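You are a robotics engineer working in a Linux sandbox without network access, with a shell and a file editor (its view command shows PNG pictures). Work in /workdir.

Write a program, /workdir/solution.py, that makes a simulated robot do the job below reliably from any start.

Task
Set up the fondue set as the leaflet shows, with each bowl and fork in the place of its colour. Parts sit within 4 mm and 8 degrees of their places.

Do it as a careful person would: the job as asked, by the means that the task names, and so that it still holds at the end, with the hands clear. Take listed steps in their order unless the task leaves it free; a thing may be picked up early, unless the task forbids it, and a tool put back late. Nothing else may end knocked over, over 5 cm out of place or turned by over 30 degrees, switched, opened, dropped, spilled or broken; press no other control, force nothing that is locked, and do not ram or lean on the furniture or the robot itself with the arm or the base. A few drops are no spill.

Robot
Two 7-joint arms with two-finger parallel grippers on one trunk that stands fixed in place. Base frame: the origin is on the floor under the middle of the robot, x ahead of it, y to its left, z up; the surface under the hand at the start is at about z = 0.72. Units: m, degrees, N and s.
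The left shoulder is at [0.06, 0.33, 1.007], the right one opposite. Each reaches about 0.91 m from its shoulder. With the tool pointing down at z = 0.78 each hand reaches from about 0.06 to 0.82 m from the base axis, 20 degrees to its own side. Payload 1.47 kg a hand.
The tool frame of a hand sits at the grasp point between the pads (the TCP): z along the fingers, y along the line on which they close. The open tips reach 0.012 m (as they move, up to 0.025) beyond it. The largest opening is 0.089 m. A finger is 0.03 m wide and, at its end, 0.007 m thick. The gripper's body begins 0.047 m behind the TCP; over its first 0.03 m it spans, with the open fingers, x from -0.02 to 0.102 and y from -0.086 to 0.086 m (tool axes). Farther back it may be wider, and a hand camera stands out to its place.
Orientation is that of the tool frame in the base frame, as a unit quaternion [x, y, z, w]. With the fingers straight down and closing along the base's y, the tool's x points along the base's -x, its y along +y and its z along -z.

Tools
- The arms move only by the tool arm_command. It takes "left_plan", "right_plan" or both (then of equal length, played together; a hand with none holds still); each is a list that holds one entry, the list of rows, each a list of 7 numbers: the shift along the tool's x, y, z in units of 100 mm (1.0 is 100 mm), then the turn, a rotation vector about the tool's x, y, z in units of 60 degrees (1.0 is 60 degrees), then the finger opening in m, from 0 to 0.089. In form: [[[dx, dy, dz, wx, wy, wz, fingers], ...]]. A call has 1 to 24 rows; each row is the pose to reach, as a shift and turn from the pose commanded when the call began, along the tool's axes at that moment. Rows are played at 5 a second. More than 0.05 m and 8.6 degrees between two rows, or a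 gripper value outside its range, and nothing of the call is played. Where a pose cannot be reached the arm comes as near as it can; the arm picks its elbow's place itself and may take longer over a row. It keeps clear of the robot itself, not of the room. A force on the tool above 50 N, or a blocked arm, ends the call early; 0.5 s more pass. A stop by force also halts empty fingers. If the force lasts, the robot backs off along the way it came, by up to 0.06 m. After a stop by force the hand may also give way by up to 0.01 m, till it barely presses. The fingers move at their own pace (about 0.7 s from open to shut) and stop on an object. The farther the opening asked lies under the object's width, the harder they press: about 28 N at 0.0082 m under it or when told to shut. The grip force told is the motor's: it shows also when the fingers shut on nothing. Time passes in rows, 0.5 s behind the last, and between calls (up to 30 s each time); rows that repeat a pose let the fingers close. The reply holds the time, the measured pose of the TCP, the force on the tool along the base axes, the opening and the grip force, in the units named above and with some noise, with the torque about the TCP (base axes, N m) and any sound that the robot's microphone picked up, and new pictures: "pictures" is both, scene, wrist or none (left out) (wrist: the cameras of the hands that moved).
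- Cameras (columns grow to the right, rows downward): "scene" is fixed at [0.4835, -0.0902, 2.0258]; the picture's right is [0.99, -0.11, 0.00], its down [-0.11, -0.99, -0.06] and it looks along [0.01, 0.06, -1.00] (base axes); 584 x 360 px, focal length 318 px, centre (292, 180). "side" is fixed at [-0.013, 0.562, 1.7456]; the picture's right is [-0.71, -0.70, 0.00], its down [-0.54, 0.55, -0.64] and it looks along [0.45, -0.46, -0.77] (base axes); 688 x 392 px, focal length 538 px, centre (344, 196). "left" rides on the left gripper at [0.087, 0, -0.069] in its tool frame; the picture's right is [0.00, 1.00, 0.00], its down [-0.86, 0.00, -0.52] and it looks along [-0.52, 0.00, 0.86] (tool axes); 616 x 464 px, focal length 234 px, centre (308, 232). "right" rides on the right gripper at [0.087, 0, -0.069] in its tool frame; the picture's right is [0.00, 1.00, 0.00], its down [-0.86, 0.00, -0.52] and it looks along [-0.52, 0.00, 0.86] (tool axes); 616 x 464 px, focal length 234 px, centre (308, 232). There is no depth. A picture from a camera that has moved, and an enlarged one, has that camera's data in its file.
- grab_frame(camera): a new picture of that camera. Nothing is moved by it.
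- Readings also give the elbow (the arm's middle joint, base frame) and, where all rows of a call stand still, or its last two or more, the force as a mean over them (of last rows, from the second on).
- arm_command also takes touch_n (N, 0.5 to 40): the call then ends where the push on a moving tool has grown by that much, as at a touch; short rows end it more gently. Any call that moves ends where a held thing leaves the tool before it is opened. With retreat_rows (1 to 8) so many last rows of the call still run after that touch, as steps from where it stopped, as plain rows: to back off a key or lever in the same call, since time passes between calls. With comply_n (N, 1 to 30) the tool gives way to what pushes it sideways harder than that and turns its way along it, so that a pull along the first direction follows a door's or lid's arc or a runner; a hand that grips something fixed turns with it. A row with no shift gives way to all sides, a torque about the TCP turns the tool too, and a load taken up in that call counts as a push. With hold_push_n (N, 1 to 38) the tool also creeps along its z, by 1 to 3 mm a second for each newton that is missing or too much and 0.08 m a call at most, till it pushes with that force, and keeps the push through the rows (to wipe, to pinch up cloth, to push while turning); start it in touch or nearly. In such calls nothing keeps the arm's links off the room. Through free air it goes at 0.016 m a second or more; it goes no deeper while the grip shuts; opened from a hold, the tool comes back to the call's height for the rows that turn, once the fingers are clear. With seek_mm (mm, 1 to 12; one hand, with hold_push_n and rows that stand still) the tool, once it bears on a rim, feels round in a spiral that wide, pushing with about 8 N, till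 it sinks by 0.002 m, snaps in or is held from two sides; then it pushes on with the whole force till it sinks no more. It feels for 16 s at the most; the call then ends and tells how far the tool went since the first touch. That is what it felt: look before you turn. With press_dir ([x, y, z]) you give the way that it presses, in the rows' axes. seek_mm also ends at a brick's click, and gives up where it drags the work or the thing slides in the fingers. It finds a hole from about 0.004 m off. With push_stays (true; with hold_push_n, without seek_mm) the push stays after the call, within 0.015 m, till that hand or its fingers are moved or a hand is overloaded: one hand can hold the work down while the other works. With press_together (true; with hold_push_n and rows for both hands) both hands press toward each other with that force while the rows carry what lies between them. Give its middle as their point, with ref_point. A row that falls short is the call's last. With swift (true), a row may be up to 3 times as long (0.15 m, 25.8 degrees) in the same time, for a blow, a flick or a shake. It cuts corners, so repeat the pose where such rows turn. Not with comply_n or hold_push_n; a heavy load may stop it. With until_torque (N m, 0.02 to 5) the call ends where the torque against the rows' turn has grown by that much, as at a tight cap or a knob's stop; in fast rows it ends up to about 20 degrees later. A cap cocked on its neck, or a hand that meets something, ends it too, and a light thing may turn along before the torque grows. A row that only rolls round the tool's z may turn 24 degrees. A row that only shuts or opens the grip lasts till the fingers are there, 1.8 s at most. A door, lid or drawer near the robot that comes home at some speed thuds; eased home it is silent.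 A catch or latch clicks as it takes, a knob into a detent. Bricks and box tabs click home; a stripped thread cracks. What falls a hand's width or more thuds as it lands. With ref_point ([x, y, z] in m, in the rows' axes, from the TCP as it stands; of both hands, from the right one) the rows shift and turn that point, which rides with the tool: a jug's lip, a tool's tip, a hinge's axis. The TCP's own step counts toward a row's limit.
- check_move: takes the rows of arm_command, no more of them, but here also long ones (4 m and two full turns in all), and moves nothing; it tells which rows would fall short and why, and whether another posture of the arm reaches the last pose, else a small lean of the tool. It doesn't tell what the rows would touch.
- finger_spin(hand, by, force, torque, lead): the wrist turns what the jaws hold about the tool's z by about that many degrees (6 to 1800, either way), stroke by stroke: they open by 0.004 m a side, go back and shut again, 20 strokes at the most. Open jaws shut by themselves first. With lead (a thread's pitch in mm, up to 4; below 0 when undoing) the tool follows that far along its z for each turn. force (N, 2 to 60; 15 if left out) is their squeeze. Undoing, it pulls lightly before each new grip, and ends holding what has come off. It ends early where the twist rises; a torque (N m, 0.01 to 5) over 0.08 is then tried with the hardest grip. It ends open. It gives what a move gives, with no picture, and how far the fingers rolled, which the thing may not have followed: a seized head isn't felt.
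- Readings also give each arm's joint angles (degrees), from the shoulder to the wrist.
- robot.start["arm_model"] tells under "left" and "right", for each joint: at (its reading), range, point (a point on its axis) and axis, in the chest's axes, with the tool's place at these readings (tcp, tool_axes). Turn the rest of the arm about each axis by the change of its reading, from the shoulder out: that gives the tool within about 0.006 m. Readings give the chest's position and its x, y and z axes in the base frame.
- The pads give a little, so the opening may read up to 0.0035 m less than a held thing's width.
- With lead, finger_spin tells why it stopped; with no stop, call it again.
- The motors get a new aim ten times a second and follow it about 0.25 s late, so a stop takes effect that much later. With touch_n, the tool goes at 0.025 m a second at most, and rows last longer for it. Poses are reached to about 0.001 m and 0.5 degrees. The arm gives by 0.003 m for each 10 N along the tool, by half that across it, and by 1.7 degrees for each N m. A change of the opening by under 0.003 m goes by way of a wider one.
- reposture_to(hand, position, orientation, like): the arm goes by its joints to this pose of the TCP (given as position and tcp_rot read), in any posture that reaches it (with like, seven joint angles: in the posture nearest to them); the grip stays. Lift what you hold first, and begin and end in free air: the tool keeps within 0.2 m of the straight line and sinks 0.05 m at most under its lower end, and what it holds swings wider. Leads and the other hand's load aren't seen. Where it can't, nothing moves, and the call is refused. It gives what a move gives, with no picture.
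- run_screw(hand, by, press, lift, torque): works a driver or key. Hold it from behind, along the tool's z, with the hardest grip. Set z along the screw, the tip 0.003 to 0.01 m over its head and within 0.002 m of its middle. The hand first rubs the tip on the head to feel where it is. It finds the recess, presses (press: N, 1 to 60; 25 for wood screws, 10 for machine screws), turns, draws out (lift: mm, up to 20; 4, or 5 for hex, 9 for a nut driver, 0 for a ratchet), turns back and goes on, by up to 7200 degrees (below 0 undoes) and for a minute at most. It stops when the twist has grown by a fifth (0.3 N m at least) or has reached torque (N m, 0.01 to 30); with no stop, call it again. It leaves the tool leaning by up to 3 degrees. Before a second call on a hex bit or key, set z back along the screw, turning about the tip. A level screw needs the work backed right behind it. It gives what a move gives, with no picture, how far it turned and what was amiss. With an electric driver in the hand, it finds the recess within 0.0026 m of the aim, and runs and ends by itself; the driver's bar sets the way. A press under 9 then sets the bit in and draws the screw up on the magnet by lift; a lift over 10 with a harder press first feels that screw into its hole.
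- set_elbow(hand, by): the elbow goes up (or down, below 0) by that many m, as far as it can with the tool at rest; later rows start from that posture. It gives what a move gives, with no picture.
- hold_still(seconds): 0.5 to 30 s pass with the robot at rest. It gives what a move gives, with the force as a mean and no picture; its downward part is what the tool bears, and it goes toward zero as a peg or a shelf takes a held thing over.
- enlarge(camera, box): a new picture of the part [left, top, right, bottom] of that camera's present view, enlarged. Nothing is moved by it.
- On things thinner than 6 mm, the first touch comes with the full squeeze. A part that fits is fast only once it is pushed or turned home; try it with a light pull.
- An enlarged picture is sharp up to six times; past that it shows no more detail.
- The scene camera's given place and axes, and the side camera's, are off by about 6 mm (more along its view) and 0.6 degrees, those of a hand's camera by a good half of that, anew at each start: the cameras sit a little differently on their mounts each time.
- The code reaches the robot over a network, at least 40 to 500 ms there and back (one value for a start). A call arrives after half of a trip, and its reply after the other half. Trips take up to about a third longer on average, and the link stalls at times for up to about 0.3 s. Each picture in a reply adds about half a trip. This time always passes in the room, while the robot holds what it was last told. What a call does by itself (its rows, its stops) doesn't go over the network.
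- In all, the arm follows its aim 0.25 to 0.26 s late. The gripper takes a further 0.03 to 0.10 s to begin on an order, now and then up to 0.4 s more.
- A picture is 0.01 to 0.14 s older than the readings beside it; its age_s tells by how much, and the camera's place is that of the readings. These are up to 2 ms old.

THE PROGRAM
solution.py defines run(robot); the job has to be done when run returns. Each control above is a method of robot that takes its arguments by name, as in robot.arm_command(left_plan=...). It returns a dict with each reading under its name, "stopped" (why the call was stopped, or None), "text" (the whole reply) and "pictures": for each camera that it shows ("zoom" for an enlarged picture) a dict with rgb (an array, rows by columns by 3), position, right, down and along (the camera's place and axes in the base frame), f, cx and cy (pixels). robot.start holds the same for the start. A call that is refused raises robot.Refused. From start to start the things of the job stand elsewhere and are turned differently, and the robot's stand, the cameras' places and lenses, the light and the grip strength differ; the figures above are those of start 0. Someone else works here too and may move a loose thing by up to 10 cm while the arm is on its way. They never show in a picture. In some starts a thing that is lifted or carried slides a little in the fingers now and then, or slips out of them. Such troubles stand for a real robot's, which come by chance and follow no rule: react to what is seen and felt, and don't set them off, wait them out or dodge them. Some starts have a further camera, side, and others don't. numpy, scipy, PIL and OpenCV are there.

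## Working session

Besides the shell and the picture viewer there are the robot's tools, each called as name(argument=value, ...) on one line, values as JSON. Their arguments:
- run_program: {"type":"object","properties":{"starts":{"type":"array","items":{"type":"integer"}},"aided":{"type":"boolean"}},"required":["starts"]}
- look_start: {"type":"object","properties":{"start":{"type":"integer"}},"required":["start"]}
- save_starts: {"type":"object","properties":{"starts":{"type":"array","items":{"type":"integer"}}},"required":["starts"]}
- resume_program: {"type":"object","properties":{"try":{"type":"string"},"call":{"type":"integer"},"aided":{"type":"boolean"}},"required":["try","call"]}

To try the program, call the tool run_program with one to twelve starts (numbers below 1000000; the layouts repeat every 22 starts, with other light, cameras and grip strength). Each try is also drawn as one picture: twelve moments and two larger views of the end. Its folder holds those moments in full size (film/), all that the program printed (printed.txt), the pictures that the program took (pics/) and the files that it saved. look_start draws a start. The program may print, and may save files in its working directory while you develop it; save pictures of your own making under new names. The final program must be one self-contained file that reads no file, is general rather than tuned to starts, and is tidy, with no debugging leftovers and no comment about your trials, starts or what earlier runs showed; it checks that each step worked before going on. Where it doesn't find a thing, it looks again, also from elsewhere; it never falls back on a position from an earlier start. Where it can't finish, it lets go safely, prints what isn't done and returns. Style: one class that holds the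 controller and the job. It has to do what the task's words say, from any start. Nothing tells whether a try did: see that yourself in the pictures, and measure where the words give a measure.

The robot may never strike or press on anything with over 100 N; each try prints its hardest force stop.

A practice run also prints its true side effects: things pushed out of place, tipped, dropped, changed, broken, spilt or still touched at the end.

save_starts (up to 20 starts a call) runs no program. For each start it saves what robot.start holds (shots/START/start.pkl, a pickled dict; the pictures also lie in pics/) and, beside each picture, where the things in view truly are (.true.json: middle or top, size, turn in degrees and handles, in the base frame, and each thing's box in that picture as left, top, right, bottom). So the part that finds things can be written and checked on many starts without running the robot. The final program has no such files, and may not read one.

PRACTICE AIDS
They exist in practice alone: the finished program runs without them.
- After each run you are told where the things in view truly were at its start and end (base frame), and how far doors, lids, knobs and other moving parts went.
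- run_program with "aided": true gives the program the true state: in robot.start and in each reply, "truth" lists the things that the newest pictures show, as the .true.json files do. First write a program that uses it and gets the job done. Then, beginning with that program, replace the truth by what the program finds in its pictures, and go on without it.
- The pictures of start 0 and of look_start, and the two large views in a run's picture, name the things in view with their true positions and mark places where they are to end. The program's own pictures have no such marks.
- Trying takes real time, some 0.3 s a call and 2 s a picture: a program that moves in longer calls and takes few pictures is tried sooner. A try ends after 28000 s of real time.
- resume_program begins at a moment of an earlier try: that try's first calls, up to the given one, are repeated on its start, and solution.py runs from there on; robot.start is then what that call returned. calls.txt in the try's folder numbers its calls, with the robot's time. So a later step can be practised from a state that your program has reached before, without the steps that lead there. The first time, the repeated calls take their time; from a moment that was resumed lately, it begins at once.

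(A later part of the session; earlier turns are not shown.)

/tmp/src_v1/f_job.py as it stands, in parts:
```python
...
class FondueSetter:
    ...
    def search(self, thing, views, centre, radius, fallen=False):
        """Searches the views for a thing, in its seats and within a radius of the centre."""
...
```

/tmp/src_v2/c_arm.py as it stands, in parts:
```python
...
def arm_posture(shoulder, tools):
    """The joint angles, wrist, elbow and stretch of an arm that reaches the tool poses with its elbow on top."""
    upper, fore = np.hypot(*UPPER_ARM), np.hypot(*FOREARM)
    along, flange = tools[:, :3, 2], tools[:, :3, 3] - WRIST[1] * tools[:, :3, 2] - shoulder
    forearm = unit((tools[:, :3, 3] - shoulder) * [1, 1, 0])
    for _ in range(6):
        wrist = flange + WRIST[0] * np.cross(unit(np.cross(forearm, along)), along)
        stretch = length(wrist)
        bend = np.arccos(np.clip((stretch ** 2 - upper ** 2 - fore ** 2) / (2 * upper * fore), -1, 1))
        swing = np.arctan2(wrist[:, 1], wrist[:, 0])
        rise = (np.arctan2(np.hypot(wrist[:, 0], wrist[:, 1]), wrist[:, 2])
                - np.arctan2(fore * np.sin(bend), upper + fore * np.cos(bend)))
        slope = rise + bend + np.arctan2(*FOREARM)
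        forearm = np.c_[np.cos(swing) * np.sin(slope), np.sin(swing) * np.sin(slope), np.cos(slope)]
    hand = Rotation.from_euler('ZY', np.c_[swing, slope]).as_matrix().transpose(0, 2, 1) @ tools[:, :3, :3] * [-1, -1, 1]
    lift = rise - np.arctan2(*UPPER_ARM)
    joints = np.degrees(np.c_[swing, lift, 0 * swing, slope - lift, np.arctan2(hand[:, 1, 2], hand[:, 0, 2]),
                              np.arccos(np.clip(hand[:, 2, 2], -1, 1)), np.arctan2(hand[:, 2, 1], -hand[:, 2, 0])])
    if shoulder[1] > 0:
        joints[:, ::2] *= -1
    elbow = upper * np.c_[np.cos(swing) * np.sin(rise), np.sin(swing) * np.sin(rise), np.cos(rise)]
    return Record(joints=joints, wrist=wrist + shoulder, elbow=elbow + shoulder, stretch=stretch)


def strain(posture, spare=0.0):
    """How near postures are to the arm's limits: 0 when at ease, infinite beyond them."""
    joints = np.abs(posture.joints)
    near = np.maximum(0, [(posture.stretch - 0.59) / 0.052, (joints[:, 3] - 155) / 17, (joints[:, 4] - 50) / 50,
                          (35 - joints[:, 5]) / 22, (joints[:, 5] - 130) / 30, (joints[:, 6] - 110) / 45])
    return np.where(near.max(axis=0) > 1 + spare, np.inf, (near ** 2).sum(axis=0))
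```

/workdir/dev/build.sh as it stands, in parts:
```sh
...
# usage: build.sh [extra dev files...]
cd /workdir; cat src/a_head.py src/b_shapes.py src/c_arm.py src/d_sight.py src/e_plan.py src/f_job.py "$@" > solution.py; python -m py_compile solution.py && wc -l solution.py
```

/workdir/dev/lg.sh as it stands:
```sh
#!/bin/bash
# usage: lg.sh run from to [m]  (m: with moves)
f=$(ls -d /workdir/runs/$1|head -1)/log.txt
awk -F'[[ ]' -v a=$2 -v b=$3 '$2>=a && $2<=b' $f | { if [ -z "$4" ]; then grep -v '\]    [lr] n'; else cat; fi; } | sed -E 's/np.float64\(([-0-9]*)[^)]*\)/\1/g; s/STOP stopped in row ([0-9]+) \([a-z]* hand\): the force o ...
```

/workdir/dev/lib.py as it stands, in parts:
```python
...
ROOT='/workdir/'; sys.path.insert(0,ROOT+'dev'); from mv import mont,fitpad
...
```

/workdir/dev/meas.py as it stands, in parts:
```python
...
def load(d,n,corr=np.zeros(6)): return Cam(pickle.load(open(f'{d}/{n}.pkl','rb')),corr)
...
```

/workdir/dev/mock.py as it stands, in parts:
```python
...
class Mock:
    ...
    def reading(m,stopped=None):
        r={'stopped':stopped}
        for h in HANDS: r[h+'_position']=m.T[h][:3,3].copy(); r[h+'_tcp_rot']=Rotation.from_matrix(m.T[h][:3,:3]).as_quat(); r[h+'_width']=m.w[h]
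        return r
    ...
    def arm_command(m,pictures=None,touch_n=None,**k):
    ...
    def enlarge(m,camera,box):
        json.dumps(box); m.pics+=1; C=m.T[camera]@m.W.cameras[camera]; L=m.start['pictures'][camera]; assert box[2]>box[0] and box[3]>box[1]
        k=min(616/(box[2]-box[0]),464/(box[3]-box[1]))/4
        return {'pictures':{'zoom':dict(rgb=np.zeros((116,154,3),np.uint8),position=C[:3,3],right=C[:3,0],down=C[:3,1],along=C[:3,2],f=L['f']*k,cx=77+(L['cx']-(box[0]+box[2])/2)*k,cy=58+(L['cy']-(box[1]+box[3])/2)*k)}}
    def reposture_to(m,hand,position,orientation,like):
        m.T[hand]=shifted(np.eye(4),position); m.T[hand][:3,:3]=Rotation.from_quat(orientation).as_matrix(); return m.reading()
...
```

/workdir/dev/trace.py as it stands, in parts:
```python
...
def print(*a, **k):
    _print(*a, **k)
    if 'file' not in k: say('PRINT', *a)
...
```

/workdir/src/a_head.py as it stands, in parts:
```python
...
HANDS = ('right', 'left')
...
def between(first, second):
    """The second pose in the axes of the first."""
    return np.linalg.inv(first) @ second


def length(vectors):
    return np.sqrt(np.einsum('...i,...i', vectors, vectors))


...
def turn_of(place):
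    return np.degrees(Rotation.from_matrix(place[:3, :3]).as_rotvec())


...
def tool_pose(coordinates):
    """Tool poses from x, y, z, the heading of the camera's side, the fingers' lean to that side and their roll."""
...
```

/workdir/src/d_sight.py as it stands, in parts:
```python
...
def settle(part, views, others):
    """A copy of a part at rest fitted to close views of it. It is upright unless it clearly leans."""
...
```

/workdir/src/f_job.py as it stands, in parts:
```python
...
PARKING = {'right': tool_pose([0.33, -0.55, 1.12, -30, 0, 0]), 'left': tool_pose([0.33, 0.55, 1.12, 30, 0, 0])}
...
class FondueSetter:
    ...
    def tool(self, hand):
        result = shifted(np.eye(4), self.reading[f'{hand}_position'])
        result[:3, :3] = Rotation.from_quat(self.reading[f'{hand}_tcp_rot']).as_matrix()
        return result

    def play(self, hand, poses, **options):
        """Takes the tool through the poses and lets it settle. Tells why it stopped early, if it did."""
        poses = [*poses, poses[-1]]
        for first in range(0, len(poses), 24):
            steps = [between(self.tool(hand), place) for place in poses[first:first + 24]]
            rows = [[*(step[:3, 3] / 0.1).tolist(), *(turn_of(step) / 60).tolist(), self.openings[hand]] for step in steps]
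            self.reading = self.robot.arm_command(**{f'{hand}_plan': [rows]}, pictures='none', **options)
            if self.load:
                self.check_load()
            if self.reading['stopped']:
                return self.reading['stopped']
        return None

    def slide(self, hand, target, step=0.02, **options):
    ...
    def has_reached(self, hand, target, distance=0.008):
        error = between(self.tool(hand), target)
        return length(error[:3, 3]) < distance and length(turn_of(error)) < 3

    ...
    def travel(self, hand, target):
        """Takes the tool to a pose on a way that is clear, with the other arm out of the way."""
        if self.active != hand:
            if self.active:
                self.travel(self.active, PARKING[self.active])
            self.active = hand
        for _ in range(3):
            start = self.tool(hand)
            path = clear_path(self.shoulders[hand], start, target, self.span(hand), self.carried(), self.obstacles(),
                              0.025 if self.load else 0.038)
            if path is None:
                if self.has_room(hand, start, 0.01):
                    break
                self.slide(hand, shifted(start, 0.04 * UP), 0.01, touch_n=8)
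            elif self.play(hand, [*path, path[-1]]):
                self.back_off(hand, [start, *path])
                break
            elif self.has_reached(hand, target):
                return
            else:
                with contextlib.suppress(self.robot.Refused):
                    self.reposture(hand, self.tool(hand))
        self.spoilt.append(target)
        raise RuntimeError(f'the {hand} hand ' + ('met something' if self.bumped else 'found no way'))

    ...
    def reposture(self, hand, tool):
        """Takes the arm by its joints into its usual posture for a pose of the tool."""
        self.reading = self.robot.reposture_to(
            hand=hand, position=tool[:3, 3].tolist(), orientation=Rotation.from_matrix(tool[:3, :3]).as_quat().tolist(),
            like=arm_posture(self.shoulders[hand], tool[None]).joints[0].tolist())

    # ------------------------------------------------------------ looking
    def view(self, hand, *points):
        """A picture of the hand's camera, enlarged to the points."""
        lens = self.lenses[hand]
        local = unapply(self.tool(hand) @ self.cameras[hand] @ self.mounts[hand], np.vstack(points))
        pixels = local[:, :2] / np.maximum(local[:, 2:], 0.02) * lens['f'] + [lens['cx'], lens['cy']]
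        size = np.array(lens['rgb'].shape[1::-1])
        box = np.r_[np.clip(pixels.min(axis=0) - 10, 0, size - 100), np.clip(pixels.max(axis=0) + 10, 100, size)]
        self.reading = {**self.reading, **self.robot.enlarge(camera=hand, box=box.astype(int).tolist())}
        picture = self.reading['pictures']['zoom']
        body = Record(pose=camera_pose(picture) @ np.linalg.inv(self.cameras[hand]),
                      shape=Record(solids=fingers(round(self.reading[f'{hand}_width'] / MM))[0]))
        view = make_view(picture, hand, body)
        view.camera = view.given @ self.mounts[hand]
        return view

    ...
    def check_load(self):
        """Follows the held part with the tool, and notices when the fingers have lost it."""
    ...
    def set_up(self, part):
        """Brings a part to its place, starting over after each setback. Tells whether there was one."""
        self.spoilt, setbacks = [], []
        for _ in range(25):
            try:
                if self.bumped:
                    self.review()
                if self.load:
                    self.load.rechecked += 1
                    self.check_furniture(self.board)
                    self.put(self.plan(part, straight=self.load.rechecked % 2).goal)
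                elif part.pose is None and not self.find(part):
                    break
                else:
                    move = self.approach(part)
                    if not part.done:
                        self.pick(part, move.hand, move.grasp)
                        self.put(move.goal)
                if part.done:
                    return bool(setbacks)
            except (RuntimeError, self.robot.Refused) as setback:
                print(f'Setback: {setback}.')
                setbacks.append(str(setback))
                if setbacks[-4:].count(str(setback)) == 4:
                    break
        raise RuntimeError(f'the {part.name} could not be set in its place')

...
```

```bash
cd /workdir; cat dev/mock.py dev/p1.py
```

```text
# usage: mock.py [-d p] layouts...  -- runs the job's logic against a kinematic stand-in with true perception; -d: chance of a drop per carrying call
src=open('/workdir/dev/p1.py').read(); exec(src[:src.index("if __name__")])
import traceback
class Refused(Exception): pass
class Mock:
    Refused=Refused
    def __init__(m,s,drop,seed):
        m.W=world(s); m.start=pickle.load(open(ROOT+f'shots/{s}/start.pkl','rb')); m.rng=np.random.default_rng(seed); m.drop=drop
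        m.T={h:m.W.tool(h) for h in HANDS}; m.w={h:0.089 for h in HANDS}; m.held=None; m.rows=0; m.calls=0; m.pics=0; m.events=[]
    def reading(m,stopped=None):
        r={'stopped':stopped}
        for h in HANDS: r[h+'_position']=m.T[h][:3,3].copy(); r[h+'_tcp_rot']=Rotation.from_matrix(m.T[h][:3,:3]).as_quat(); r[h+'_width']=m.w[h]
        return r
    def support(m,p):
        for base,seat in [(m.W.thing(o.carrier),o.seat) for o in m.W.parts if o.kind==p.kind]+[(m.W.thing('rack'),s) for s in RACK_SEATS.get(p.kind,())]:
            at=m.W.seat_pose(base,seat)[:3,3]
            if base.pose is not None and length((at-p.pose[:3,3])[:2])<0.003 and p.pose[2,2]>0.99 and abs(p.pose[2,3]-at[2])<0.1 and (base.kind not in KINDS or base.pose[2,3]>0.728): return p.pose[2,3]-at[2]
        if p.kind=='ring': return skin_at(p)[:,2].min()-TABLE if length(p.pose[:2,3]-m.W.thing('tray').pose[:2,3])>0.14 else skin_at(p)[:,2].min()-TABLE-0.008
        low=skin_at(p)[:,2].min(); c=middle_of(p); floor=TABLE
        for n in ('tray','rack','board'):
            t=m.W.thing(n); s=t.shape.solids[0]
            if (np.abs(unapply(t.pose@s.place,c))[:2]<s.half[:2]).all(): floor=TABLE+2*s.half[2]
        return low-floor
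    def arm_command(m,pictures=None,touch_n=None,**k):
        h='right' if 'right_plan' in k else 'left'; rows=np.array(k[h+'_plan'][0]); json.dumps(k); assert 1<=len(rows)<=24; m.calls+=1
        T0=m.T[h]; P=[T0@nudge(np.r_[r[:3]*0.1,np.radians(r[3:6]*60)]) for r in rows]
        for a,b in zip([T0]+P,P):
            d=between(a,b); assert length(d[:3,3])<=0.05 and length(turn_of(d))<=8.6,(length(d[:3,3]),length(turn_of(d)))
        for T,r in zip(P,rows):
            m.rows+=1; down=T[2,3]<m.T[h][2,3]-1e-5; m.T[h]=T; assert 0<=r[6]<=0.089
            if m.held and m.held[0]==h:
                _,p,g=m.held; p.pose=T@g
                if r[6]>m.w[h]: m.held=None; m.w[h]=r[6]; p.pose=shifted(p.pose,-UP*m.support(p))
                elif touch_n and down and (gap:=m.support(p))<0: m.T[h]=shifted(T,-gap*UP); p.pose=m.T[h]@g; return m.reading('touch')
            elif r[6]==0 and m.w[h]>0:
                near=[(length(skin_at(p)-T[:3,3]).min(),i) for i,p in enumerate(m.W.parts) if p.pose is not None]
                p=m.job.parts[0]; best=None
                for d,i in sorted(near)[:3]:
                    p=m.W.parts[i]; L=unapply(T,skin_at(p)); L=L[(np.abs(L[:,0])<0.017)&(np.abs(L[:,1])<m.w[h]/2)&(L[:,2]<0.025)&(L[:,2]>-0.02)]
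                    if len(L):
                        w=min([g.width for g in KINDS[p.kind].grips]+[0.0763],key=lambda w:abs(w+ROOM-m.w[h]))
                        if abs(w+ROOM-m.w[h])<0.002: best=p,w; break
                if best: m.held=(h,best[0],between(T,best[0].pose)); m.w[h]=best[1]
                else: m.w[h]=0
            else: m.w[h]=r[6]
        if m.held and len(rows)>6 and not touch_n and m.rng.random()<m.drop:
            _,p,g=m.held; m.held=None; m.w[h]=0; tilt=90 if p.shape.slender else m.rng.choice([0,0,0,110,180]) if p.kind=='bowl' else 0
            for _ in range(100):
                p.pose=shifted(resting(p,tilt,m.rng.uniform(0,360),TABLE),np.r_[m.T[h][:2,3]+m.rng.normal(size=2)*0.06,0]); p.pose=shifted(p.pose,-UP*m.support(p))
                if free_room(skin_at(p)+0.004*UP,m.W.known(p),0.01)>0.002: break
            print('   DROP',p.name,tilt,middle_of(p).round(3)); return m.reading('left the tool')
        return m.reading()
    def enlarge(m,camera,box):
        json.dumps(box); m.pics+=1; C=m.T[camera]@m.W.cameras[camera]; L=m.start['pictures'][camera]; assert box[2]>box[0] and box[3]>box[1]
        k=min(616/(box[2]-box[0]),464/(box[3]-box[1]))/4
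        return {'pictures':{'zoom':dict(rgb=np.zeros((116,154,3),np.uint8),position=C[:3,3],right=C[:3,0],down=C[:3,1],along=C[:3,2],f=L['f']*k,cx=77+(L['cx']-(box[0]+box[2])/2)*k,cy=58+(L['cy']-(box[1]+box[3])/2)*k)}}
    def reposture_to(m,hand,position,orientation,like):
        m.T[hand]=shifted(np.eye(4),position); m.T[hand][:3,:3]=Rotation.from_quat(orientation).as_matrix(); return m.reading()
def trues(thing,views): return [t for t in M.W.things if t.name==thing.name and t.pose is not None and any(within(v,project(v,skin_at(t))).mean()>(0.5 if t.kind in KINDS else 0.02) for v in views)]
def refine(thing,views,others,play,starts=changes(),reach=0.008,frame=None):
    found=placed(thing,thing.pose); found.sure=0.1; found.evidence=0
    for t in trues(thing,views):
        if length(middle_of(t)-middle_of(thing))<reach+0.004 and angle(t.pose[:3,2],thing.pose[:3,2])<30: found.pose,found.sure,found.evidence=t.pose.copy(),0.8,50
    return found
def locate(thing,views,others,stances,centre,radius):
    out=[Record(**{**vars(thing),'pose':t.pose.copy(),'sure':0.8,'evidence':50}) for t in trues(thing,views) if length((middle_of(t)-centre)[:2])<radius]
    return [f for f in out if not crowded(f,others)]
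def fit(*a,**k): pass
def certainty(*a): return 0.8
args=sys.argv[1:]; drop=0
if args[0]=='-d': drop=float(args[1]); args=args[2:]
for s in map(int,args):
    t0=time.time(); M=Mock(s%22,drop,s); J=M.job=FondueSetter(M); print('start',s)
    try: J.work()
    except Exception: print(traceback.format_exc()[-900:])
    bad=[p.name for p in M.W.parts if p.kind!='leg' and (misplacement(p,M.W.seat_pose(M.W.thing(p.carrier),p.seat))>np.array([0.004,8,8])).any()]
    print(f'   {M.calls} calls {M.rows/5+M.calls*0.9+M.pics*0.5:.0f}s sim {M.pics} pics, cpu {time.time()-t0:.0f}s, wrong: {bad}',flush=True)
# offline planning over the true layouts
exec(open('/workdir/dev/lib.py').read())
NAMES={'cup':'candle cup','tea light':'tea light','ring':'pot ring','pot':'fondue pot','lid':'fondue lid'}
def world(s):
    R=Record(start=pickle.load(open(ROOT+f'shots/{s}/start.pkl','rb')),Refused=KeyError)
    J=FondueSetter(R); T=truth(s); get=lambda n:[t for t in T if t['name']==n]
    b=get('fondue board')[0]; J.thing('board').pose=pose((*b['centre'][:2],TABLE),'z',b['yaw'])@pose((0,-0.02,0))
    f=[t for t in T if 'fork' in t['name'] and t['name'][0] in 'yrg'][0]; k={'y':3,'r':1,'g':0}[f['name'][0]]
    rack=J.thing('rack'); rack.pose=pose((*f['centre'][:2],TABLE),'z',f['yaw']+90)@pose((-0.12,-RACK_FORKS[k][1]*MM,0))
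    r=get('pot ring')[0]; J.thing('tray').pose=pose((*r['centre'][:2],TABLE),'z',r['yaw']+90)@pose((-0.0715,-0.062,0))
    L=pickle.load(open(ROOT+'dev/leaflets.pkl','rb'))[s%22]; J.thing('leaflet').pose=pose((L[0,3]+(TABLE-L[2,3])*0.3,L[1,3],TABLE),'z',heading(L[:3,0]))
    legs=iter(RACK_SEATS['leg'])
    for p in J.parts:
        if p.kind=='leg': p.pose=J.seat_pose(rack,next(legs)); p.base=rack
        elif p.kind=='fork': p.pose=J.seat_pose(rack,RACK_SEATS['fork'][('green','red','blue','yellow').index(p.colour)]); p.base=rack
        else:
            t=get(NAMES.get(p.kind,f'{p.colour} dip bowl'))
            if not t: print('  no truth for',p.name); p.done=True; continue
            t=t[0]; p.pose=pose(t['centre'],'z',t['yaw'])@pose(-p.shape.middle)
            if p.pose[2,3]<TABLE: p.pose[2,3]=TABLE
    return J
if __name__=='__main__':
  for s in map(int,sys.argv[1:]):
    J=world(s); out=[]; t0=time.time(); here={h:PARKING[h] for h in HANDS}
    for p in J.parts:
        for k in range(3):
            if p.done: break
            try: m=J.plan(p)
            except RuntimeError as e: out.append(f'{p.name}:FAIL'); p.pose=J.seat_pose(J.thing(p.carrier),p.seat); p.done=True; break
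            sh=J.shoulders[m.hand]; hov=J.above(p,m.grasp); flag=''
            if clear_path(sh,here[m.hand],hov,m.grasp.width+ROOM,np.zeros((0,3)),J.known(),0.03) is None: flag+='!go'
            d=KINDS[p.kind].depth; c=apply(np.linalg.inv(m.grasp.place),p.shape.skin); A=shifted(p.pose@m.grasp.place,UP*(HOVER+(d if p.base else 0.01))); B=shifted(m.goal.pose@m.grasp.place,UP*(m.goal.depth+HOVER))
            path=clear_path(sh,A,B,m.grasp.width,c,J.known(p),0.03)
            if path is None: flag+='!carry'
            p.pose=m.goal.pose; p.base=m.goal.base; J.active=m.hand; here={h:PARKING[h] for h in HANDS}; here[m.hand]=J.above(p,m.grasp)
            dd,tt,ss=misplacement(p,J.seat_pose(J.thing(p.carrier),p.seat)); p.done=dd<0.003 and tt<5 and ss<5
            out.append(f"{p.name.replace(' ','')[:2] if p.kind not in('bowl','fork') else p.name[0]+p.kind[0].upper()}:{m.hand[0]}{coordinates_of(m.grasp.place)[4]:.0f}{'w' if m.grasp.width<0.01 and p.kind=='bowl' else ''}/{m.cost:.1f}{'' if p.done else '>>'}{flag}")
    print(s,f'{time.time()-t0:.0f}s',' '.join(o for o in out if '!' in o or '>' in o or 'FAIL' in o or float(o.split('/')[1])>1.2),flush=True)
```

```bash
cd /workdir; W=220 dev/lg.sh 016_start19 30 50 m; sed -n 40,47p runs/016_start19/calls.txt | cut -c1-600; ls runs/016_start19
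```

```text
31 r n24 at [.554 -.109 0.986] [108.1 20.2 -0.3] miss [0.2 1.4 0.6] 0.4 w 88.8 F [0.6, -0.3, -0.3] el 18 
32 r n3 at [.554 -.111 0.986] [107.8 19.8 0.3] miss [0. -0.1 0.6] 0.4 w 88.8 F [0.9, -0.5, -0.1] el 17 
33 leaflet OK 0.66 moved [.799 -.076 .851] tilt 1.0
33 rack OK 0.67 moved [.524 0.27 0.776] tilt 0.0
34 r n24 at [.327 -.549 1.1177] [-30.3 0.1 0.3] miss [-2.3 0.7 -2.3] 0.4 w 88.8 F [-1.1, 0.5, -0.1] el 67 
35 r n2 at [.330 -.549 1.1202] [-30. -0. 0.1] miss [0.6 0.7 0.2] 0.1 w 88.8 F [0.0, -0.5, 0.7] el 66 
36 l n18 at [.434 .371 .990] [-36.7 40.1 0.2] miss [1.3 -0.3 1.4] 0.3 w 88.8 F [-0.3, 0.5, 0.1] el 8 
38 l n19 at [.412 .202 .988] [23.2 39.9 -0.3] miss [-0.8 0.1 -1.] 0.4 w 88.8 F [0.4, 0.2, -0.3] el 327 
39 pot OK 0.72 moved [.371 -0.292 .757] tilt 9.9 | err [-1.2 1. 1.2] t 11
39 blue fork OK 0.64 moved [.639 .295 .824] tilt 0.0
39 seat blue fork rack False
39 green fork OK 0.70 moved [.639 .195 .824] tilt 0.1 | err [-0.5 0.3 0.6] t 0
39 seat green fork rack False
39 yellow fork OK 0.56 moved [.639 .345 0.824] tilt 0.2 | err [-0.4 0.4 0.] t 0
39 seat yellow fork rack False
39 red fork OK 0.63 moved [.639 .245 .824] tilt 0.1 | err [-0.3 0.2 0.1] t 0
39 seat red fork rack False
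39 ring OK 0.80 moved [0.597 -.277 .744] tilt 0.3 | err [-0. 0.1 0.3] t 0
39 lid OK 0.71 moved [0.6 -.478 0.75] tilt 13.5 | err [0. -0.4 -0.] t 11
39 leg OK 0.78 moved [.524 .195 .768] tilt 0.0 | err [-0.4 0.2 0.5] t 0
39 seat leg rack False
39 leg OK 0.76 moved [.469 .195 .768] tilt 0.0 | err [-0.4 0.2 0.2] t 0
39 seat leg rack False
39 leg OK 0.74 moved [.414 0.195 0.768] tilt 0.0 | err [-0.5 0. 0.] t 0
39 seat leg rack False
39 blue bowl OK 0.65 moved [.337 .099 .740] tilt 0.3 | err [-0.1 -0.4 -0.7] t 0
39 green bowl FAILED 0.43 moved [.326 .328 .741] tilt 1.2 | err [1.1 -0.6 0.9] t 0
39 spot_standing green bowl False
39 yellow bowl OK 0.83 moved [.566 .256 .748] tilt 0.5 | err [-0.4 0.1 -0.7] t 0
39 red bowl OK 0.64 moved [.819 .198 .740] tilt 1.5 | err [-0.7 -0.4 -0.5] t 0
39 tea light OK 0.88 moved [.474 -0.247 .736] tilt 1.8 | err [0.1 0. 0.4] t 0
39 cup OK 0.69 moved [.374 -.439 .735] tilt 6.7 | err [1.8 0.7 -1.7] t 15
40 l n14 at [.278 .328 .961] [-0.4 9.8 0.3] miss [-0.7 -0.1 0.8] 0.4 w 88.8 F [0.5, -1.0, 0.5] el 146 
42 l n19 at [.274 .419 .867] [-60. 30.3 -0.] miss [0.3 1.3 -0.] 0.3 w 88.8 F [-0.5, -0.4, 0.5] el 121 
44 l n24 at [.200 .387 .917] [-60.1 30.1 0.1] miss [18.5 85.3 -12.4] 91.7 w 88.8 F [-0.1, 0.5, 0.2] el 163 
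45 REFUSED arm_command row 1 steps farther than a row can; nothing moved
45 PRINT Stopped: row 1 steps farther than a row can; nothing moved.
46 l n19 at [0.331 .551 1.121] [29.9 -0.1 0.] miss [1. 1.2 1.] 0.1 w 88.8 F [1.2, 0.1, 0.8] el 28 
46 PRINT Not done: cup, tea light, leg, leg, leg, ring, blue bowl, green bowl, yellow bowl, red bowl, blue fork, green fork, yellow fork, red fork, pot, lid.
46 real 715ss
40 173.3 s arm_command
41 173.4 s enlarge
42 181.8 s arm_command
43 181.9 s enlarge
44 183.4 s arm_command
45 187.8 s arm_command
calls.txt
film
film.png
log.txt
pics
printed.txt
solution.py
trace.pkl
```

```bash
cd /workdir; grep -l "slipped out" runs/*/log.txt; for f in $(grep -l "slipped out" runs/01[56]*/log.txt); do echo $f; grep -B3 "slipped out" $f | grep -v accept | cut -c1-230 | sed -E 's/ +/ /g'; done
```

```text
runs/012_start0/log.txt
runs/015_start19/log.txt
runs/015_start4/log.txt
runs/015_start8/log.txt
runs/016_start8/log.txt
runs/015_start19/log.txt
[91 263s] r n4 T4 at [ 0.5094 -0.0256 0.7666] [-68.8 0.6 1.7] miss [0.9 0.7 2. ] 0.2 w 58.7 F [1.1, -0.2, 2.5] el 45 
[92 264s] r n3 at [ 0.5091 -0.025 0.7686] [-68.6 0.9 1.5] miss [-0.3 0.6 2. ] 0.4 w 45.4 F [-1.1, 0.6, 6.9] el 43 
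[93 266s] r n6 T20 at [ 0.5081 -0.0265 0.8037] [-68.7 1. 1.6] miss [-1. -1.5 -9.9] 0.2 w 0.0 F [0.5, 0.5, 0.4] el 38 STOP stopped in row 6 (right hand): the held thing left the tool; the commanded pose is now the measure
[93 268s] PRINT Setback: the cup slipped out of the fingers.
--
[180 445s] r n4 T4 at [ 0.5099 -0.0342 0.7665] [77.2 -0.1 -0.3] miss [ 0.7 -0.7 -0.1] 0.2 w 58.7 F [-0.3, -0.1, 0.0] el 171 
[181 446s] r n3 at [ 0.5102 -0.0336 0.768 ] [77.3 0.2 -0.1] miss [0.3 0.6 1.5] 0.3 w 44.9 F [0.9, -1.3, 2.7] el 176 
[182 448s] r n6 T20 at [ 0.5097 -0.0331 0.8112] [77.3 0.2 -0.1] miss [-0.5 0.5 -1.8] 0.0 w 0.0 F [0.1, 0.6, 0.0] el 170 STOP stopped in row 6 (right hand): the held thing left the tool; the commanded pose is now the measured
[182 451s] PRINT Setback: the cup slipped out of the fingers.
runs/015_start4/log.txt
[252 662s] r n3 at [ 0.4485 -0.0477 0.7684] [-55.4 11.1 0. ] miss [-0.1 0. 0.1] 0.0 w 55.2 F [-0.4, -0.8, -0.4] el 1 
[253 664s] r n6 T20 at [ 0.4485 -0.0462 0.8121] [-55.4 11.1 0. ] miss [-0. 1.5 -1.3] 0.0 w 55.2 F [-0.4, -0.7, 0.3] el 1 
[254 666s] r n24 at [ 0.4733 -0.0434 0.8548] [-48.5 11. -0.2] miss [-169.5 -17.3 -0.2] 51.3 w 0.0 F [-0.4, 0.0, -0.7] el 5 STOP stopped in row 7 (right hand): the held thing left the tool; the commanded pose is now the 
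[254 668s] PRINT Setback: the yellow bowl slipped out of the fingers.
runs/015_start8/log.txt
[114 322s] r n3 at [0.4848 0.0625 0.7958] [-60.3 -0.3 -0.3] miss [0.1 0.2 0.7] 0.2 w 11.9 F [-0.4, 0.1, 2.5] el 65 
[115 324s] r n5 T20 at [0.4848 0.0626 0.8314] [-60.3 -0.3 -0.2] miss [ 0. 0.1 -1.4] 0.2 w 11.9 F [0.2, 0.2, -0.7] el 57 
[116 326s] r n24 at [ 0.4421 -0.1356 0.8561] [-57.5 0.3 -0.1] miss [-111.6 19.3 21.3] 1.6 w 0.0 F [0.5, 0.6, 0.2] el 9 STOP stopped in row 17 (right hand): the held thing left the tool; the commanded pose is now the me
[116 330s] PRINT Setback: the leg slipped out of the fingers.
runs/016_start8/log.txt
[194 474s] r n3 at [0.4974 0.151 0.7735] [-63.6 0.7 0.3] miss [0. 0.1 0.4] 0.0 w 54.3 F [0.1, 0.1, 0.3] el 1 
[195 476s] r n6 T20 at [0.4977 0.1512 0.8182] [-63.6 0.7 0.3] miss [ 0.3 0.2 -0.3] 0.0 w 54.3 F [0.8, 0.8, -0.6] el 1 
[196 478s] r n21 at [0.4325 0.0427 0.831 ] [-63.5 0.4 0.1] miss [-45.4 137. 16.8] 6.0 w 0.0 F [0.1, 0.1, 0.1] el 4 STOP stopped in row 8 (right hand): the held thing left the tool; the commanded pose is now the measured 
[196 480s] PRINT Setback: the yellow bowl slipped out of the fingers.
--
[305 715s] l n3 at [0.7083 0.1101 0.8944] [ 9.3 20.1 0.1] miss [-0. 0.1 -0. ] 0.5 w 12.9 F [-0.2, -0.3, 0.5] el 26 
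[306 717s] l n13 T20 at [0.7089 0.1104 1.0056] [ 9.3 20.1 0.1] miss [0.6 0.3 0.2] 0.0 w 12.9 F [-0.3, -0.1, -0.6] el 21 
[307 722s] l n24 at [0.5589 0.0058 1.0102] [-54.7 20. -0.1] miss [46.2 32. -1.2] 21.2 w 0.0 F [-0.7, 0.3, -0.2] el 28 STOP stopped in row 19 (left hand): the held thing left the tool; the commanded pose is now the measured
[307 726s] PRINT Setback: the red fork slipped out of the fingers.
```

```bash
cd /workdir; cat > /tmp/t.py <<'E'
exec(open('/workdir/dev/lib.py').read())
st=pickle.load(open(ROOT+'shots/19/start.pkl','rb'))
print(st['arm_model']['left']['range'], st['arm_model']['left']['point'][0], st['chest position'])
sh=np.add(st['arm_model']['left']['point'][0], st['chest position'])
for c in ([.274,.419,.867,-60,30,0],[.2,.387,.917,-60,30,0],[.18,.302,.929,30,30,0],[.278,.328,.961,0,10,0]):
    p=arm_posture(sh,tool_pose(c)[None]); print(p.joints.round(), p.stretch, p.wrist-sh, strain(p))
E
python /tmp/t.py; cat dev/lib.py
```

```text
[[-175.0, 175.0], [-116.0, 118.0], [-175.0, 175.0], [-3.0, 181.0], [-175.0, 175.0], [-95.0, 178.0], [-175.0, 175.0]] [0.06, 0.33, 0.0] [0.0001, 0.0, 1.007]
[[ -48.  -36.   -0.  168.   33.   62. -127.]] [0.20212856] [[0.11937229 0.13130882 0.09676882]] [0.70869369]
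[[ -63.  -64.   -0.  171.   25.   90. -127.]] [0.18460198] [[0.04912433 0.09813755 0.14843758]] [1.05195049]
[[ 35. -77.   0. 171. -28.  75.  70.]] [0.1872172] [[ 0.05889197 -0.04171124  0.17274892]] [0.85190394]
[[  1. -67.   0. 166.  -0.  71.   1.]] [0.20954681] [[ 0.10016923 -0.0010607   0.18405126]] [0.44878281]
import pickle,sys,time,json,glob,os
ROOT='/workdir/'; sys.path.insert(0,ROOT+'dev'); from mv import mont,fitpad
for f in ('a_head','b_shapes','c_arm','d_sight','e_plan','f_job'): exec(compile(open(ROOT+f'src/{f}.py').read(),f,'exec'))
def body_of(tool,width):
    solids,skin=fingers(int(round(width/MM)))
    return Record(pose=tool,shape=Record(solids=solids))
def load_views(path):
    out={}
    for p in pickle.load(open(path,'rb')):
        v=make_view(p,p['hand'],body_of(camera_pose(p)@np.linalg.inv(p['mount']),p['width'])); v.rgb=p['rgb']; v.name=p['name']; out[p['name']]=v
    return out
def draw(view,things,scale=2,colour=(0,255,255)):
    im=cv2.resize(np.ascontiguousarray(view.rgb),None,fx=scale,fy=scale,interpolation=cv2.INTER_CUBIC)
    for t in things:
        if t.pose is None: continue
        d=length(t.pose[:3,3]-view.camera[:3,3])/view.f
        P,_=outline(t,view.camera[:3,3],max(4*d,0.002),[view.body]+[o for o in things if o.pose is not None])
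        for u in project(view,P):
            if np.abs(u).max()<3000: cv2.circle(im,tuple(int(x) for x in ((u+0.5)*scale-0.5)*16),16,colour,-1,cv2.LINE_AA,4)
    return im
def truth(s):
    out={}
    for ss in (s,s+22):
      for f in sorted(glob.glob(ROOT+f'shots/{ss}/pics/*.true.json')):
        for t in json.load(open(f))['things']: out[(t['name'],tuple(np.round(t['centre'],2)))]=t
    return list(out.values())
def save(im,path='/tmp/m.png'): cv2.imwrite(path,im[...,::-1])
def rectify(view,frame,xs,ys,scale=3,grid=10):
    """frame plane z=0; x range xs, y range ys (mm); picture right = +x, up = +y"""
    X,Y=np.meshgrid(np.arange(xs[0],xs[1],1/scale),np.arange(ys[1],ys[0],-1/scale))
    im=sample(view.rgb,project(view,apply(frame,np.stack([X,Y,0*X],-1)*MM)),cv2.INTER_CUBIC)
    return im
def gridon(im,xs,ys,scale,grid=10,label=2):
    im=np.ascontiguousarray(im,np.uint8); o=im.copy()
    for x in range(int(np.ceil(xs[0]/grid))*grid,xs[1],grid):
        u=int(round((x-xs[0])*scale)); cv2.line(o,(u,0),(u,im.shape[0]),(0,255,255),1)
        if x%(grid*label)==0: cv2.putText(im,str(x),(u+1,12),0,0.4,(255,255,0),1); cv2.putText(o,str(x),(u+1,12),0,0.4,(255,255,0),1)
    for y in range(int(np.ceil(ys[0]/grid))*grid,ys[1],grid):
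        v=int(round((ys[1]-y)*scale)); cv2.line(o,(0,v),(im.shape[1],v),(0,255,255),1)
        if y%(grid*label)==0: cv2.putText(im,str(y),(1,v-2),0,0.4,(255,255,0),1); cv2.putText(o,str(y),(1,v-2),0,0.4,(255,255,0),1)
    return cv2.addWeighted(im,0.75,o,0.25,0)
def calibrated(s):
    V=load_views(ROOT+f'runs/010_start{s}/views.pkl'); mounts,bp=pickle.load(open(ROOT+f'dev/cal{s}.pkl','rb'))
    for v in V.values(): v.camera=v.given@mounts[v.hand]
    return V,bp
def crop(view,thing,others=(),size=300,over=True,grow=1.5):
    c=project(view,apply(thing.pose,thing.shape.middle)); d=length(apply(thing.pose,thing.shape.middle)-view.camera[:3,3])
    r=grow*thing.shape.reach*view.f/d; k=size/2/r
    M=np.array([[k,0,size/2-k*c[0]],[0,k,size/2-k*c[1]]])
    im=cv2.warpAffine(np.ascontiguousarray(view.rgb),M,(size,size),flags=cv2.INTER_CUBIC)
    if over:
        P,_=outline(thing,view.camera[:3,3],max(7/k*d/view.f,0.0005),[view.body,*others])
        for u in project(view,P): cv2.circle(im,tuple(int(x) for x in (M@np.r_[u,1])*16),12,(0,255,255),-1,cv2.LINE_AA,4)
    return im
def load_run(name):
    d=sorted(glob.glob(ROOT+f'runs/{name}*'),key=len)[0]; T=pickle.load(open(d+'/trace.pkl','rb')); out=[]
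    for meta,f in zip(T['views'],sorted(glob.glob(d+'/pics/*_zoom.png'),key=lambda f:int(os.path.basename(f).split('_')[0]))):
        out.append((meta,f))
    return T,out
def run_view(entry,mounts=None):
    meta,f=entry; p=json.load(open(f[:-4]+'.json')); p['rgb']=np.ascontiguousarray(cv2.imread(f)[...,::-1])


    v=make_view(p,meta['hand'],body_of(meta['tool'],meta['width'])); v.rgb=p['rgb']; v.camera=v.given@(mounts[v.hand] if mounts else meta['mount']); v.meta=meta; v.file=f
    return v
def things_from(snap):
    return [Record(name=n,kind=k,colour=c,shape=SHAPES[k],pose=p,base=None,carrier=None,done=False) for n,k,c,p in snap]
```

```bash
cd /workdir; python - <<'E'
import re
p='src/f_job.py'; s=open(p).read()
s=s.replace('''    def play(self, hand, poses, **options):
        """Takes the tool through the poses and lets it settle. Tells why it stopped early, if it did."""
        poses = [*poses, poses[-1]]
        for first in range(0, len(poses), 24):
            steps = [between(self.tool(hand), place) for place in poses[first:first + 24]]
            rows = [[*(step[:3, 3] / 0.1).tolist(), *(turn_of(step) / 60).tolist(), self.openings[hand]] for step in steps]
            self.reading = self.robot.arm_command(**{f'{hand}_plan': [rows]}, pictures='none', **options)
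            if self.load:
                self.check_load()
            if self.reading['stopped']:
                return self.reading['stopped']
        return None
''','''    def call(self, control, **arguments):
        try:
            self.reading = {**self.reading, **getattr(self.robot, control)(**arguments)}
        except self.robot.Refused as refusal:
            raise RuntimeError(f'{control} was refused: {refusal}') from refusal

    def play(self, hand, poses, **options):
        """Takes the tool through the poses as far as it gets and lets it settle. Tells what stopped it, if anything."""
        poses = [*poses, poses[-1]]
        for first in range(0, len(poses), 24):
            steps = [between(self.tool(hand), place) for place in poses[first:first + 24]]
            rows = [np.r_[step[:3, 3] / 0.1, turn_of(step) / 60, self.openings[hand]].tolist() for step in steps]
            self.call('arm_command', **{f'{hand}_plan': [rows]}, pictures='none', **options)
            if self.load:
                self.check_load()
            if self.reading['stopped'] or not self.has_reached(hand, poses[first + len(rows) - 1]):
                break
        return self.reading['stopped']
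''')
s=s.replace('''                with contextlib.suppress(self.robot.Refused):
                    self.reposture(hand, self.tool(hand))
''','''                with contextlib.suppress(RuntimeError):
                    self.reposture(hand, self.tool(hand))
''')
s=s.replace('''        self.reading = self.robot.reposture_to(
            hand=hand, position=tool[:3, 3].tolist(), orientation=Rotation.from_matrix(tool[:3, :3]).as_quat().tolist(),
            like=arm_posture(self.shoulders[hand], tool[None]).joints[0].tolist())
''','''        self.call('reposture_to', hand=hand, position=tool[:3, 3].tolist(),
                  orientation=Rotation.from_matrix(tool[:3, :3]).as_quat().tolist(),
                  like=arm_posture(self.shoulders[hand], tool[None]).joints[0].tolist())
''')
s=s.replace('''        self.reading = {**self.reading, **self.robot.enlarge(camera=hand, box=box.astype(int).tolist())}
''','''        self.call('enlarge', camera=hand, box=box.astype(int).tolist())
''')
s=s.replace("except (RuntimeError, self.robot.Refused) as","except RuntimeError as")
open(p,'w').write(s)
p='src/c_arm.py'; s=open(p).read()
s=s.replace("return Record(joints=joints, wrist=wrist + shoulder, elbow=elbow + shoulder, stretch=stretch)","return Record(joints=joints, wrist=wrist + shoulder, elbow=elbow + shoulder, stretch=stretch,\n                  outward=length(wrist[:, :2]))")
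s=s.replace('''    near = np.maximum(0, [(posture.stretch - 0.59) / 0.052, (joints[:, 3] - 155) / 17, (joints[:, 4] - 50) / 50,
                          (35 - joints[:, 5]) / 22, (joints[:, 5] - 130) / 30, (joints[:, 6] - 110) / 45])''','''    near = np.maximum(0, [(posture.stretch - 0.59) / 0.052, (0.2 - posture.outward) / 0.07, (joints[:, 3] - 155) / 17,
                          (joints[:, 4] - 50) / 50, (35 - joints[:, 5]) / 22, (joints[:, 5] - 130) / 30,
                          (joints[:, 6] - 110) / 45])''')
open(p,'w').write(s)
E
cat > /tmp/t.py <<'E'
exec(open('/workdir/dev/lib.py').read())
import re
sh={'l':np.array([.06,.33,1.007]),'r':np.array([.06,-.33,1.007])}
out=[]
for f in glob.glob(ROOT+'runs/01[56]*/log.txt'):
    for l in open(f):
        m=re.search(r'\]\s+([lr]) n\d+ \S*\s*at \[(.*?)\] \[(.*?)\] miss \[(.*?)\] (\S+).*el (\d+)(.*)',l)
        if m:
            c=[float(x) for x in (m[2]+' '+m[3]).split()]; p=arm_posture(sh[m[1]],tool_pose(c)[None]); out.append((p.outward[0],p.joints[0,3],p.stretch[0],float(m[5]),length(np.array([float(x) for x in m[4].split()])),int(m[6]),'STOP' in m[7],f[-22:-8],l[:12]))
out.sort(); print(len(out))
for o in out[:14]: print([round(x,3) if isinstance(x,float) else x for x in o])
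print('short');
for o in out:
    if not o[6] and (o[3]>2.5 or o[4]>7): print([round(x,3) if isinstance(x,float) else x for x in o])
for h in HANDS: print(arm_posture(sh[h[0]],PARKING[h][None]).outward)
E
python /tmp/t.py | sed -E 's/np.float64\(([-0-9.]*)\)/\1/g' | head -50; grep -h "STOP" runs/016*/log.txt | sed -E 's/.*STOP //; s/[0-9]+(\.[0-9]+)?/N/g' | cut -c1-150 | sort | uniq -c
```

```text
4533
[0.102, 166.061, 0.211, 0.4, 1.068, 146, False, 'ns/016_start19', '[40 140s]   ']
[0.111, 171.024, 0.185, 91.7, 88.16, 163, False, 'ns/016_start19', '[44 182s]   ']
[0.124, 146.746, 0.309, 0.2, 1.889, 43, False, 'ns/015_start19', '[3 7s]    r ']
[0.124, 146.746, 0.309, 0.2, 1.889, 43, False, 'ns/016_start19', '[3 7s]    r ']
[0.124, 146.666, 0.309, 0.3, 1.296, 46, False, 'uns/016_start3', '[3 6s]    r ']
[0.124, 146.605, 0.31, 0.3, 1.857, 46, False, 'ns/016_start29', '[3 8s]    r ']
[0.125, 146.161, 0.312, 0.6, 2.032, 47, False, 'uns/015_start4', '[3 7s]    r ']
[0.125, 146.384, 0.311, 0.4, 0.927, 47, False, 'uns/015_start3', '[3 6s]    r ']
[0.125, 146.622, 0.31, 0.2, 0.728, 45, False, 'ns/016_start33', '[3 7s]    r ']
[0.125, 146.374, 0.311, 0.2, 0.583, 47, False, 'ns/015_start13', '[3 8s]    r ']
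[0.126, 146.52, 0.31, 0.2, 1.33, 43, False, 'ns/016_start24', '[3 7s]    r ']
[0.126, 145.958, 0.313, 0.5, 1.183, 44, False, 'uns/015_start8', '[3 7s]    r ']
[0.126, 145.958, 0.313, 0.5, 1.183, 44, False, 'uns/016_start8', '[3 7s]    r ']
[0.127, 145.942, 0.313, 0.5, 0.678, 53, False, 'ns/016_start27', '[3 7s]    r ']
short
[0.111, 171.024, 0.185, 91.7, 88.16, 163, False, 'ns/016_start19', '[44 182s]   ']
[0.442, 117.499, 0.442, 1.3, 10.08, 180, False, 'ns/016_start43', '[53 215s]   ']
[0.448, 113.209, 0.459, 7.1, 56.394, 44, False, 'uns/015_start0', '[207 512s]  ']
[0.458, 113.468, 0.458, 2.2, 9.605, 52, False, 'ns/016_start29', '[195 457s]  ']
[0.46, 112.56, 0.462, 1.7, 10.207, 40, False, 'ns/016_start43', '[149 426s]  ']
[0.468, 110.957, 0.468, 2.5, 9.667, 80, False, 'ns/016_start33', '[223 555s]  ']
[0.471, 109.908, 0.472, 1.2, 9.888, 146, False, 'ns/016_start33', '[124 339s]  ']
[0.478, 108.41, 0.478, 2.6, 0.86, 90, False, 'ns/015_start19', '[143 353s]  ']
[0.481, 107.607, 0.481, 2.9, 1.836, 92, False, 'ns/015_start19', '[145 372s]  ']
[0.481, 102.3, 0.5, 1.2, 13.035, 77, False, 'ns/016_start27', '[258 639s]  ']
[0.485, 106.153, 0.486, 0.7, 10.329, 12, False, 'uns/016_start0', '[191 466s]  ']
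[0.487, 105.79, 0.488, 1.4, 10.244, 150, False, 'uns/015_start1', '[99 306s]   ']
[0.503, 101.211, 0.504, 1.0, 10.501, 21, False, 'uns/015_start4', '[182 481s]  ']
[0.515, 98.117, 0.515, 1.2, 9.813, 8, False, 'ns/016_start13', '[97 345s]   ']
[0.516, 97.818, 0.516, 4.6, 5.456, 103, False, 'ns/016_start33', '[58 200s]   ']
[0.523, 93.509, 0.53, 0.4, 13.274, 15, False, 'uns/015_start4', '[327 866s]  ']
[0.525, 90.918, 0.539, 1.3, 12.988, 102, False, 'ns/016_start33', '[316 768s]  ']
[0.539, 90.844, 0.539, 2.6, 9.602, 127, False, 'uns/015_start4', '[70 236s]   ']
[0.541, 88.157, 0.547, 31.3, 98.943, 237, False, 'ns/015_start19', '[258 582s]  ']
[0.55, 84.756, 0.557, 2.1, 58.987, 209, False, 'uns/016_start3', '[94 308s]   ']
[0.553, 85.678, 0.555, 0.8, 10.352, 160, False, 'ns/016_start33', '[105 292s]  ']
[0.558, 81.635, 0.566, 1.3, 12.46, 94, False, 'ns/016_start33', '[262 649s]  ']
[0.562, 82.201, 0.565, 4.4, 39.441, 7, False, 'uns/015_start0', '[275 686s]  ']
[0.563, 81.977, 0.565, 4.1, 39.788, 3, False, 'uns/015_start0', '[277 694s]  ']
[0.563, 81.952, 0.565, 4.4, 39.948, 7, False, 'uns/015_start0', '[263 660s]  ']
[0.563, 81.882, 0.565, 4.2, 39.729, 7, False, 'uns/015_start0', '[279 697s]  ']
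[0.563, 81.839, 0.566, 4.1, 39.231, 1, False, 'uns/015_start0', '[287 712s]  ']
[0.564, 81.804, 0.566, 4.0, 39.612, 5, False, 'uns/015_start0', '[269 673s]  ']
[0.564, 81.761, 0.566, 4.0, 39.44, 4, False, 'uns/015_start0', '[289 719s]  ']
[0.564, 81.539, 0.566, 4.0, 39.48, 5, False, 'uns/015_start0', '[283 707s]  ']
[0.564, 81.497, 0.566, 4.2, 40.184, 6, False, 'uns/015_start0', '[257 647s]  ']
[0.564, 81.428, 0.567, 4.1, 39.709, 3, False, 'uns/015_start0', '[267 671s]  ']
[0.564, 81.448, 0.567, 4.0, 39.821, 6, False, 'uns/015_start0', '[271 681s]  ']
[0.565, 81.421, 0.567, 4.0, 39.289, 5, False, 'uns/015_start0', '[285 709s]  ']
      2 stopped in row N (left hand): it sank and bears again, or is held from two sides; the commanded pose is now the measured one [-N, -N, N, N, N, N, -N]
      2 stopped in row N (left hand): it sank and bears again, or is held from two sides; the commanded pose is now the measured one [-N, -N, N, N, N, N, N]
      1 stopped in row N (left hand): it sank and bears again, or is held from two sides; the commanded pose is now the measured one [-N, N, N, N, -N, N, N]
      4 stopped in row N (left hand): it sank and bears again, or is held from two sides; the commanded pose is now the measured one [N, N, N, N, -N, N, -N]
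      2 stopped in row N (left hand): it sank and bears again, or is held from two sides; the commanded pose is now the measured one [N, N, N, N, -N, N, N]
      2 stopped in row N (left hand): it sank and bears again, or is held from two sides; the commanded pose is now the measured one [N, N, N, N, N, N, -N]
    120 stopped in row N (left hand): the force on the tool changed by as much as was asked; the commanded pose now lies on the row's line, as far along as th
      1 stopped in row N (left hand): the held thing left the tool; the commanded pose is now the measured one heard=thud [-N, N, N, N, N, N, -N]
      1 stopped in row N (right hand): it sank and bears again, or is held from two sides; the commanded pose is now the measured one [-N, N, N, N, N, N, -N]
      1 stopped in row N (right hand): it sank and bears again, or is held from two sides; the commanded pose is now the measured one [N, N, -N, N, N, N, -N]
      4 stopped in row N (right hand): it sank and bears again, or is held from two sides; the commanded pose is now the measured one [N, N, -N, N, N, N, N]
      1 stopped in row N (right hand): it sank and bears again, or is held from two sides; the commanded pose is now the measured one [N, N, N, N, N, N, -N]
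      2 stopped in row N (right hand): it sank and bears again, or is held from two sides; the commanded pose is now the measured one [N, N, N, N, N, N, N]
     99 stopped in row N (right hand): the force on the tool changed by as much as was asked; the commanded pose now lies on the row's line, as far along as t
      1 stopped in row N (right hand): the held thing left the tool; the commanded pose is now the measured one [N, N, -N, N, -N, N, N]
```

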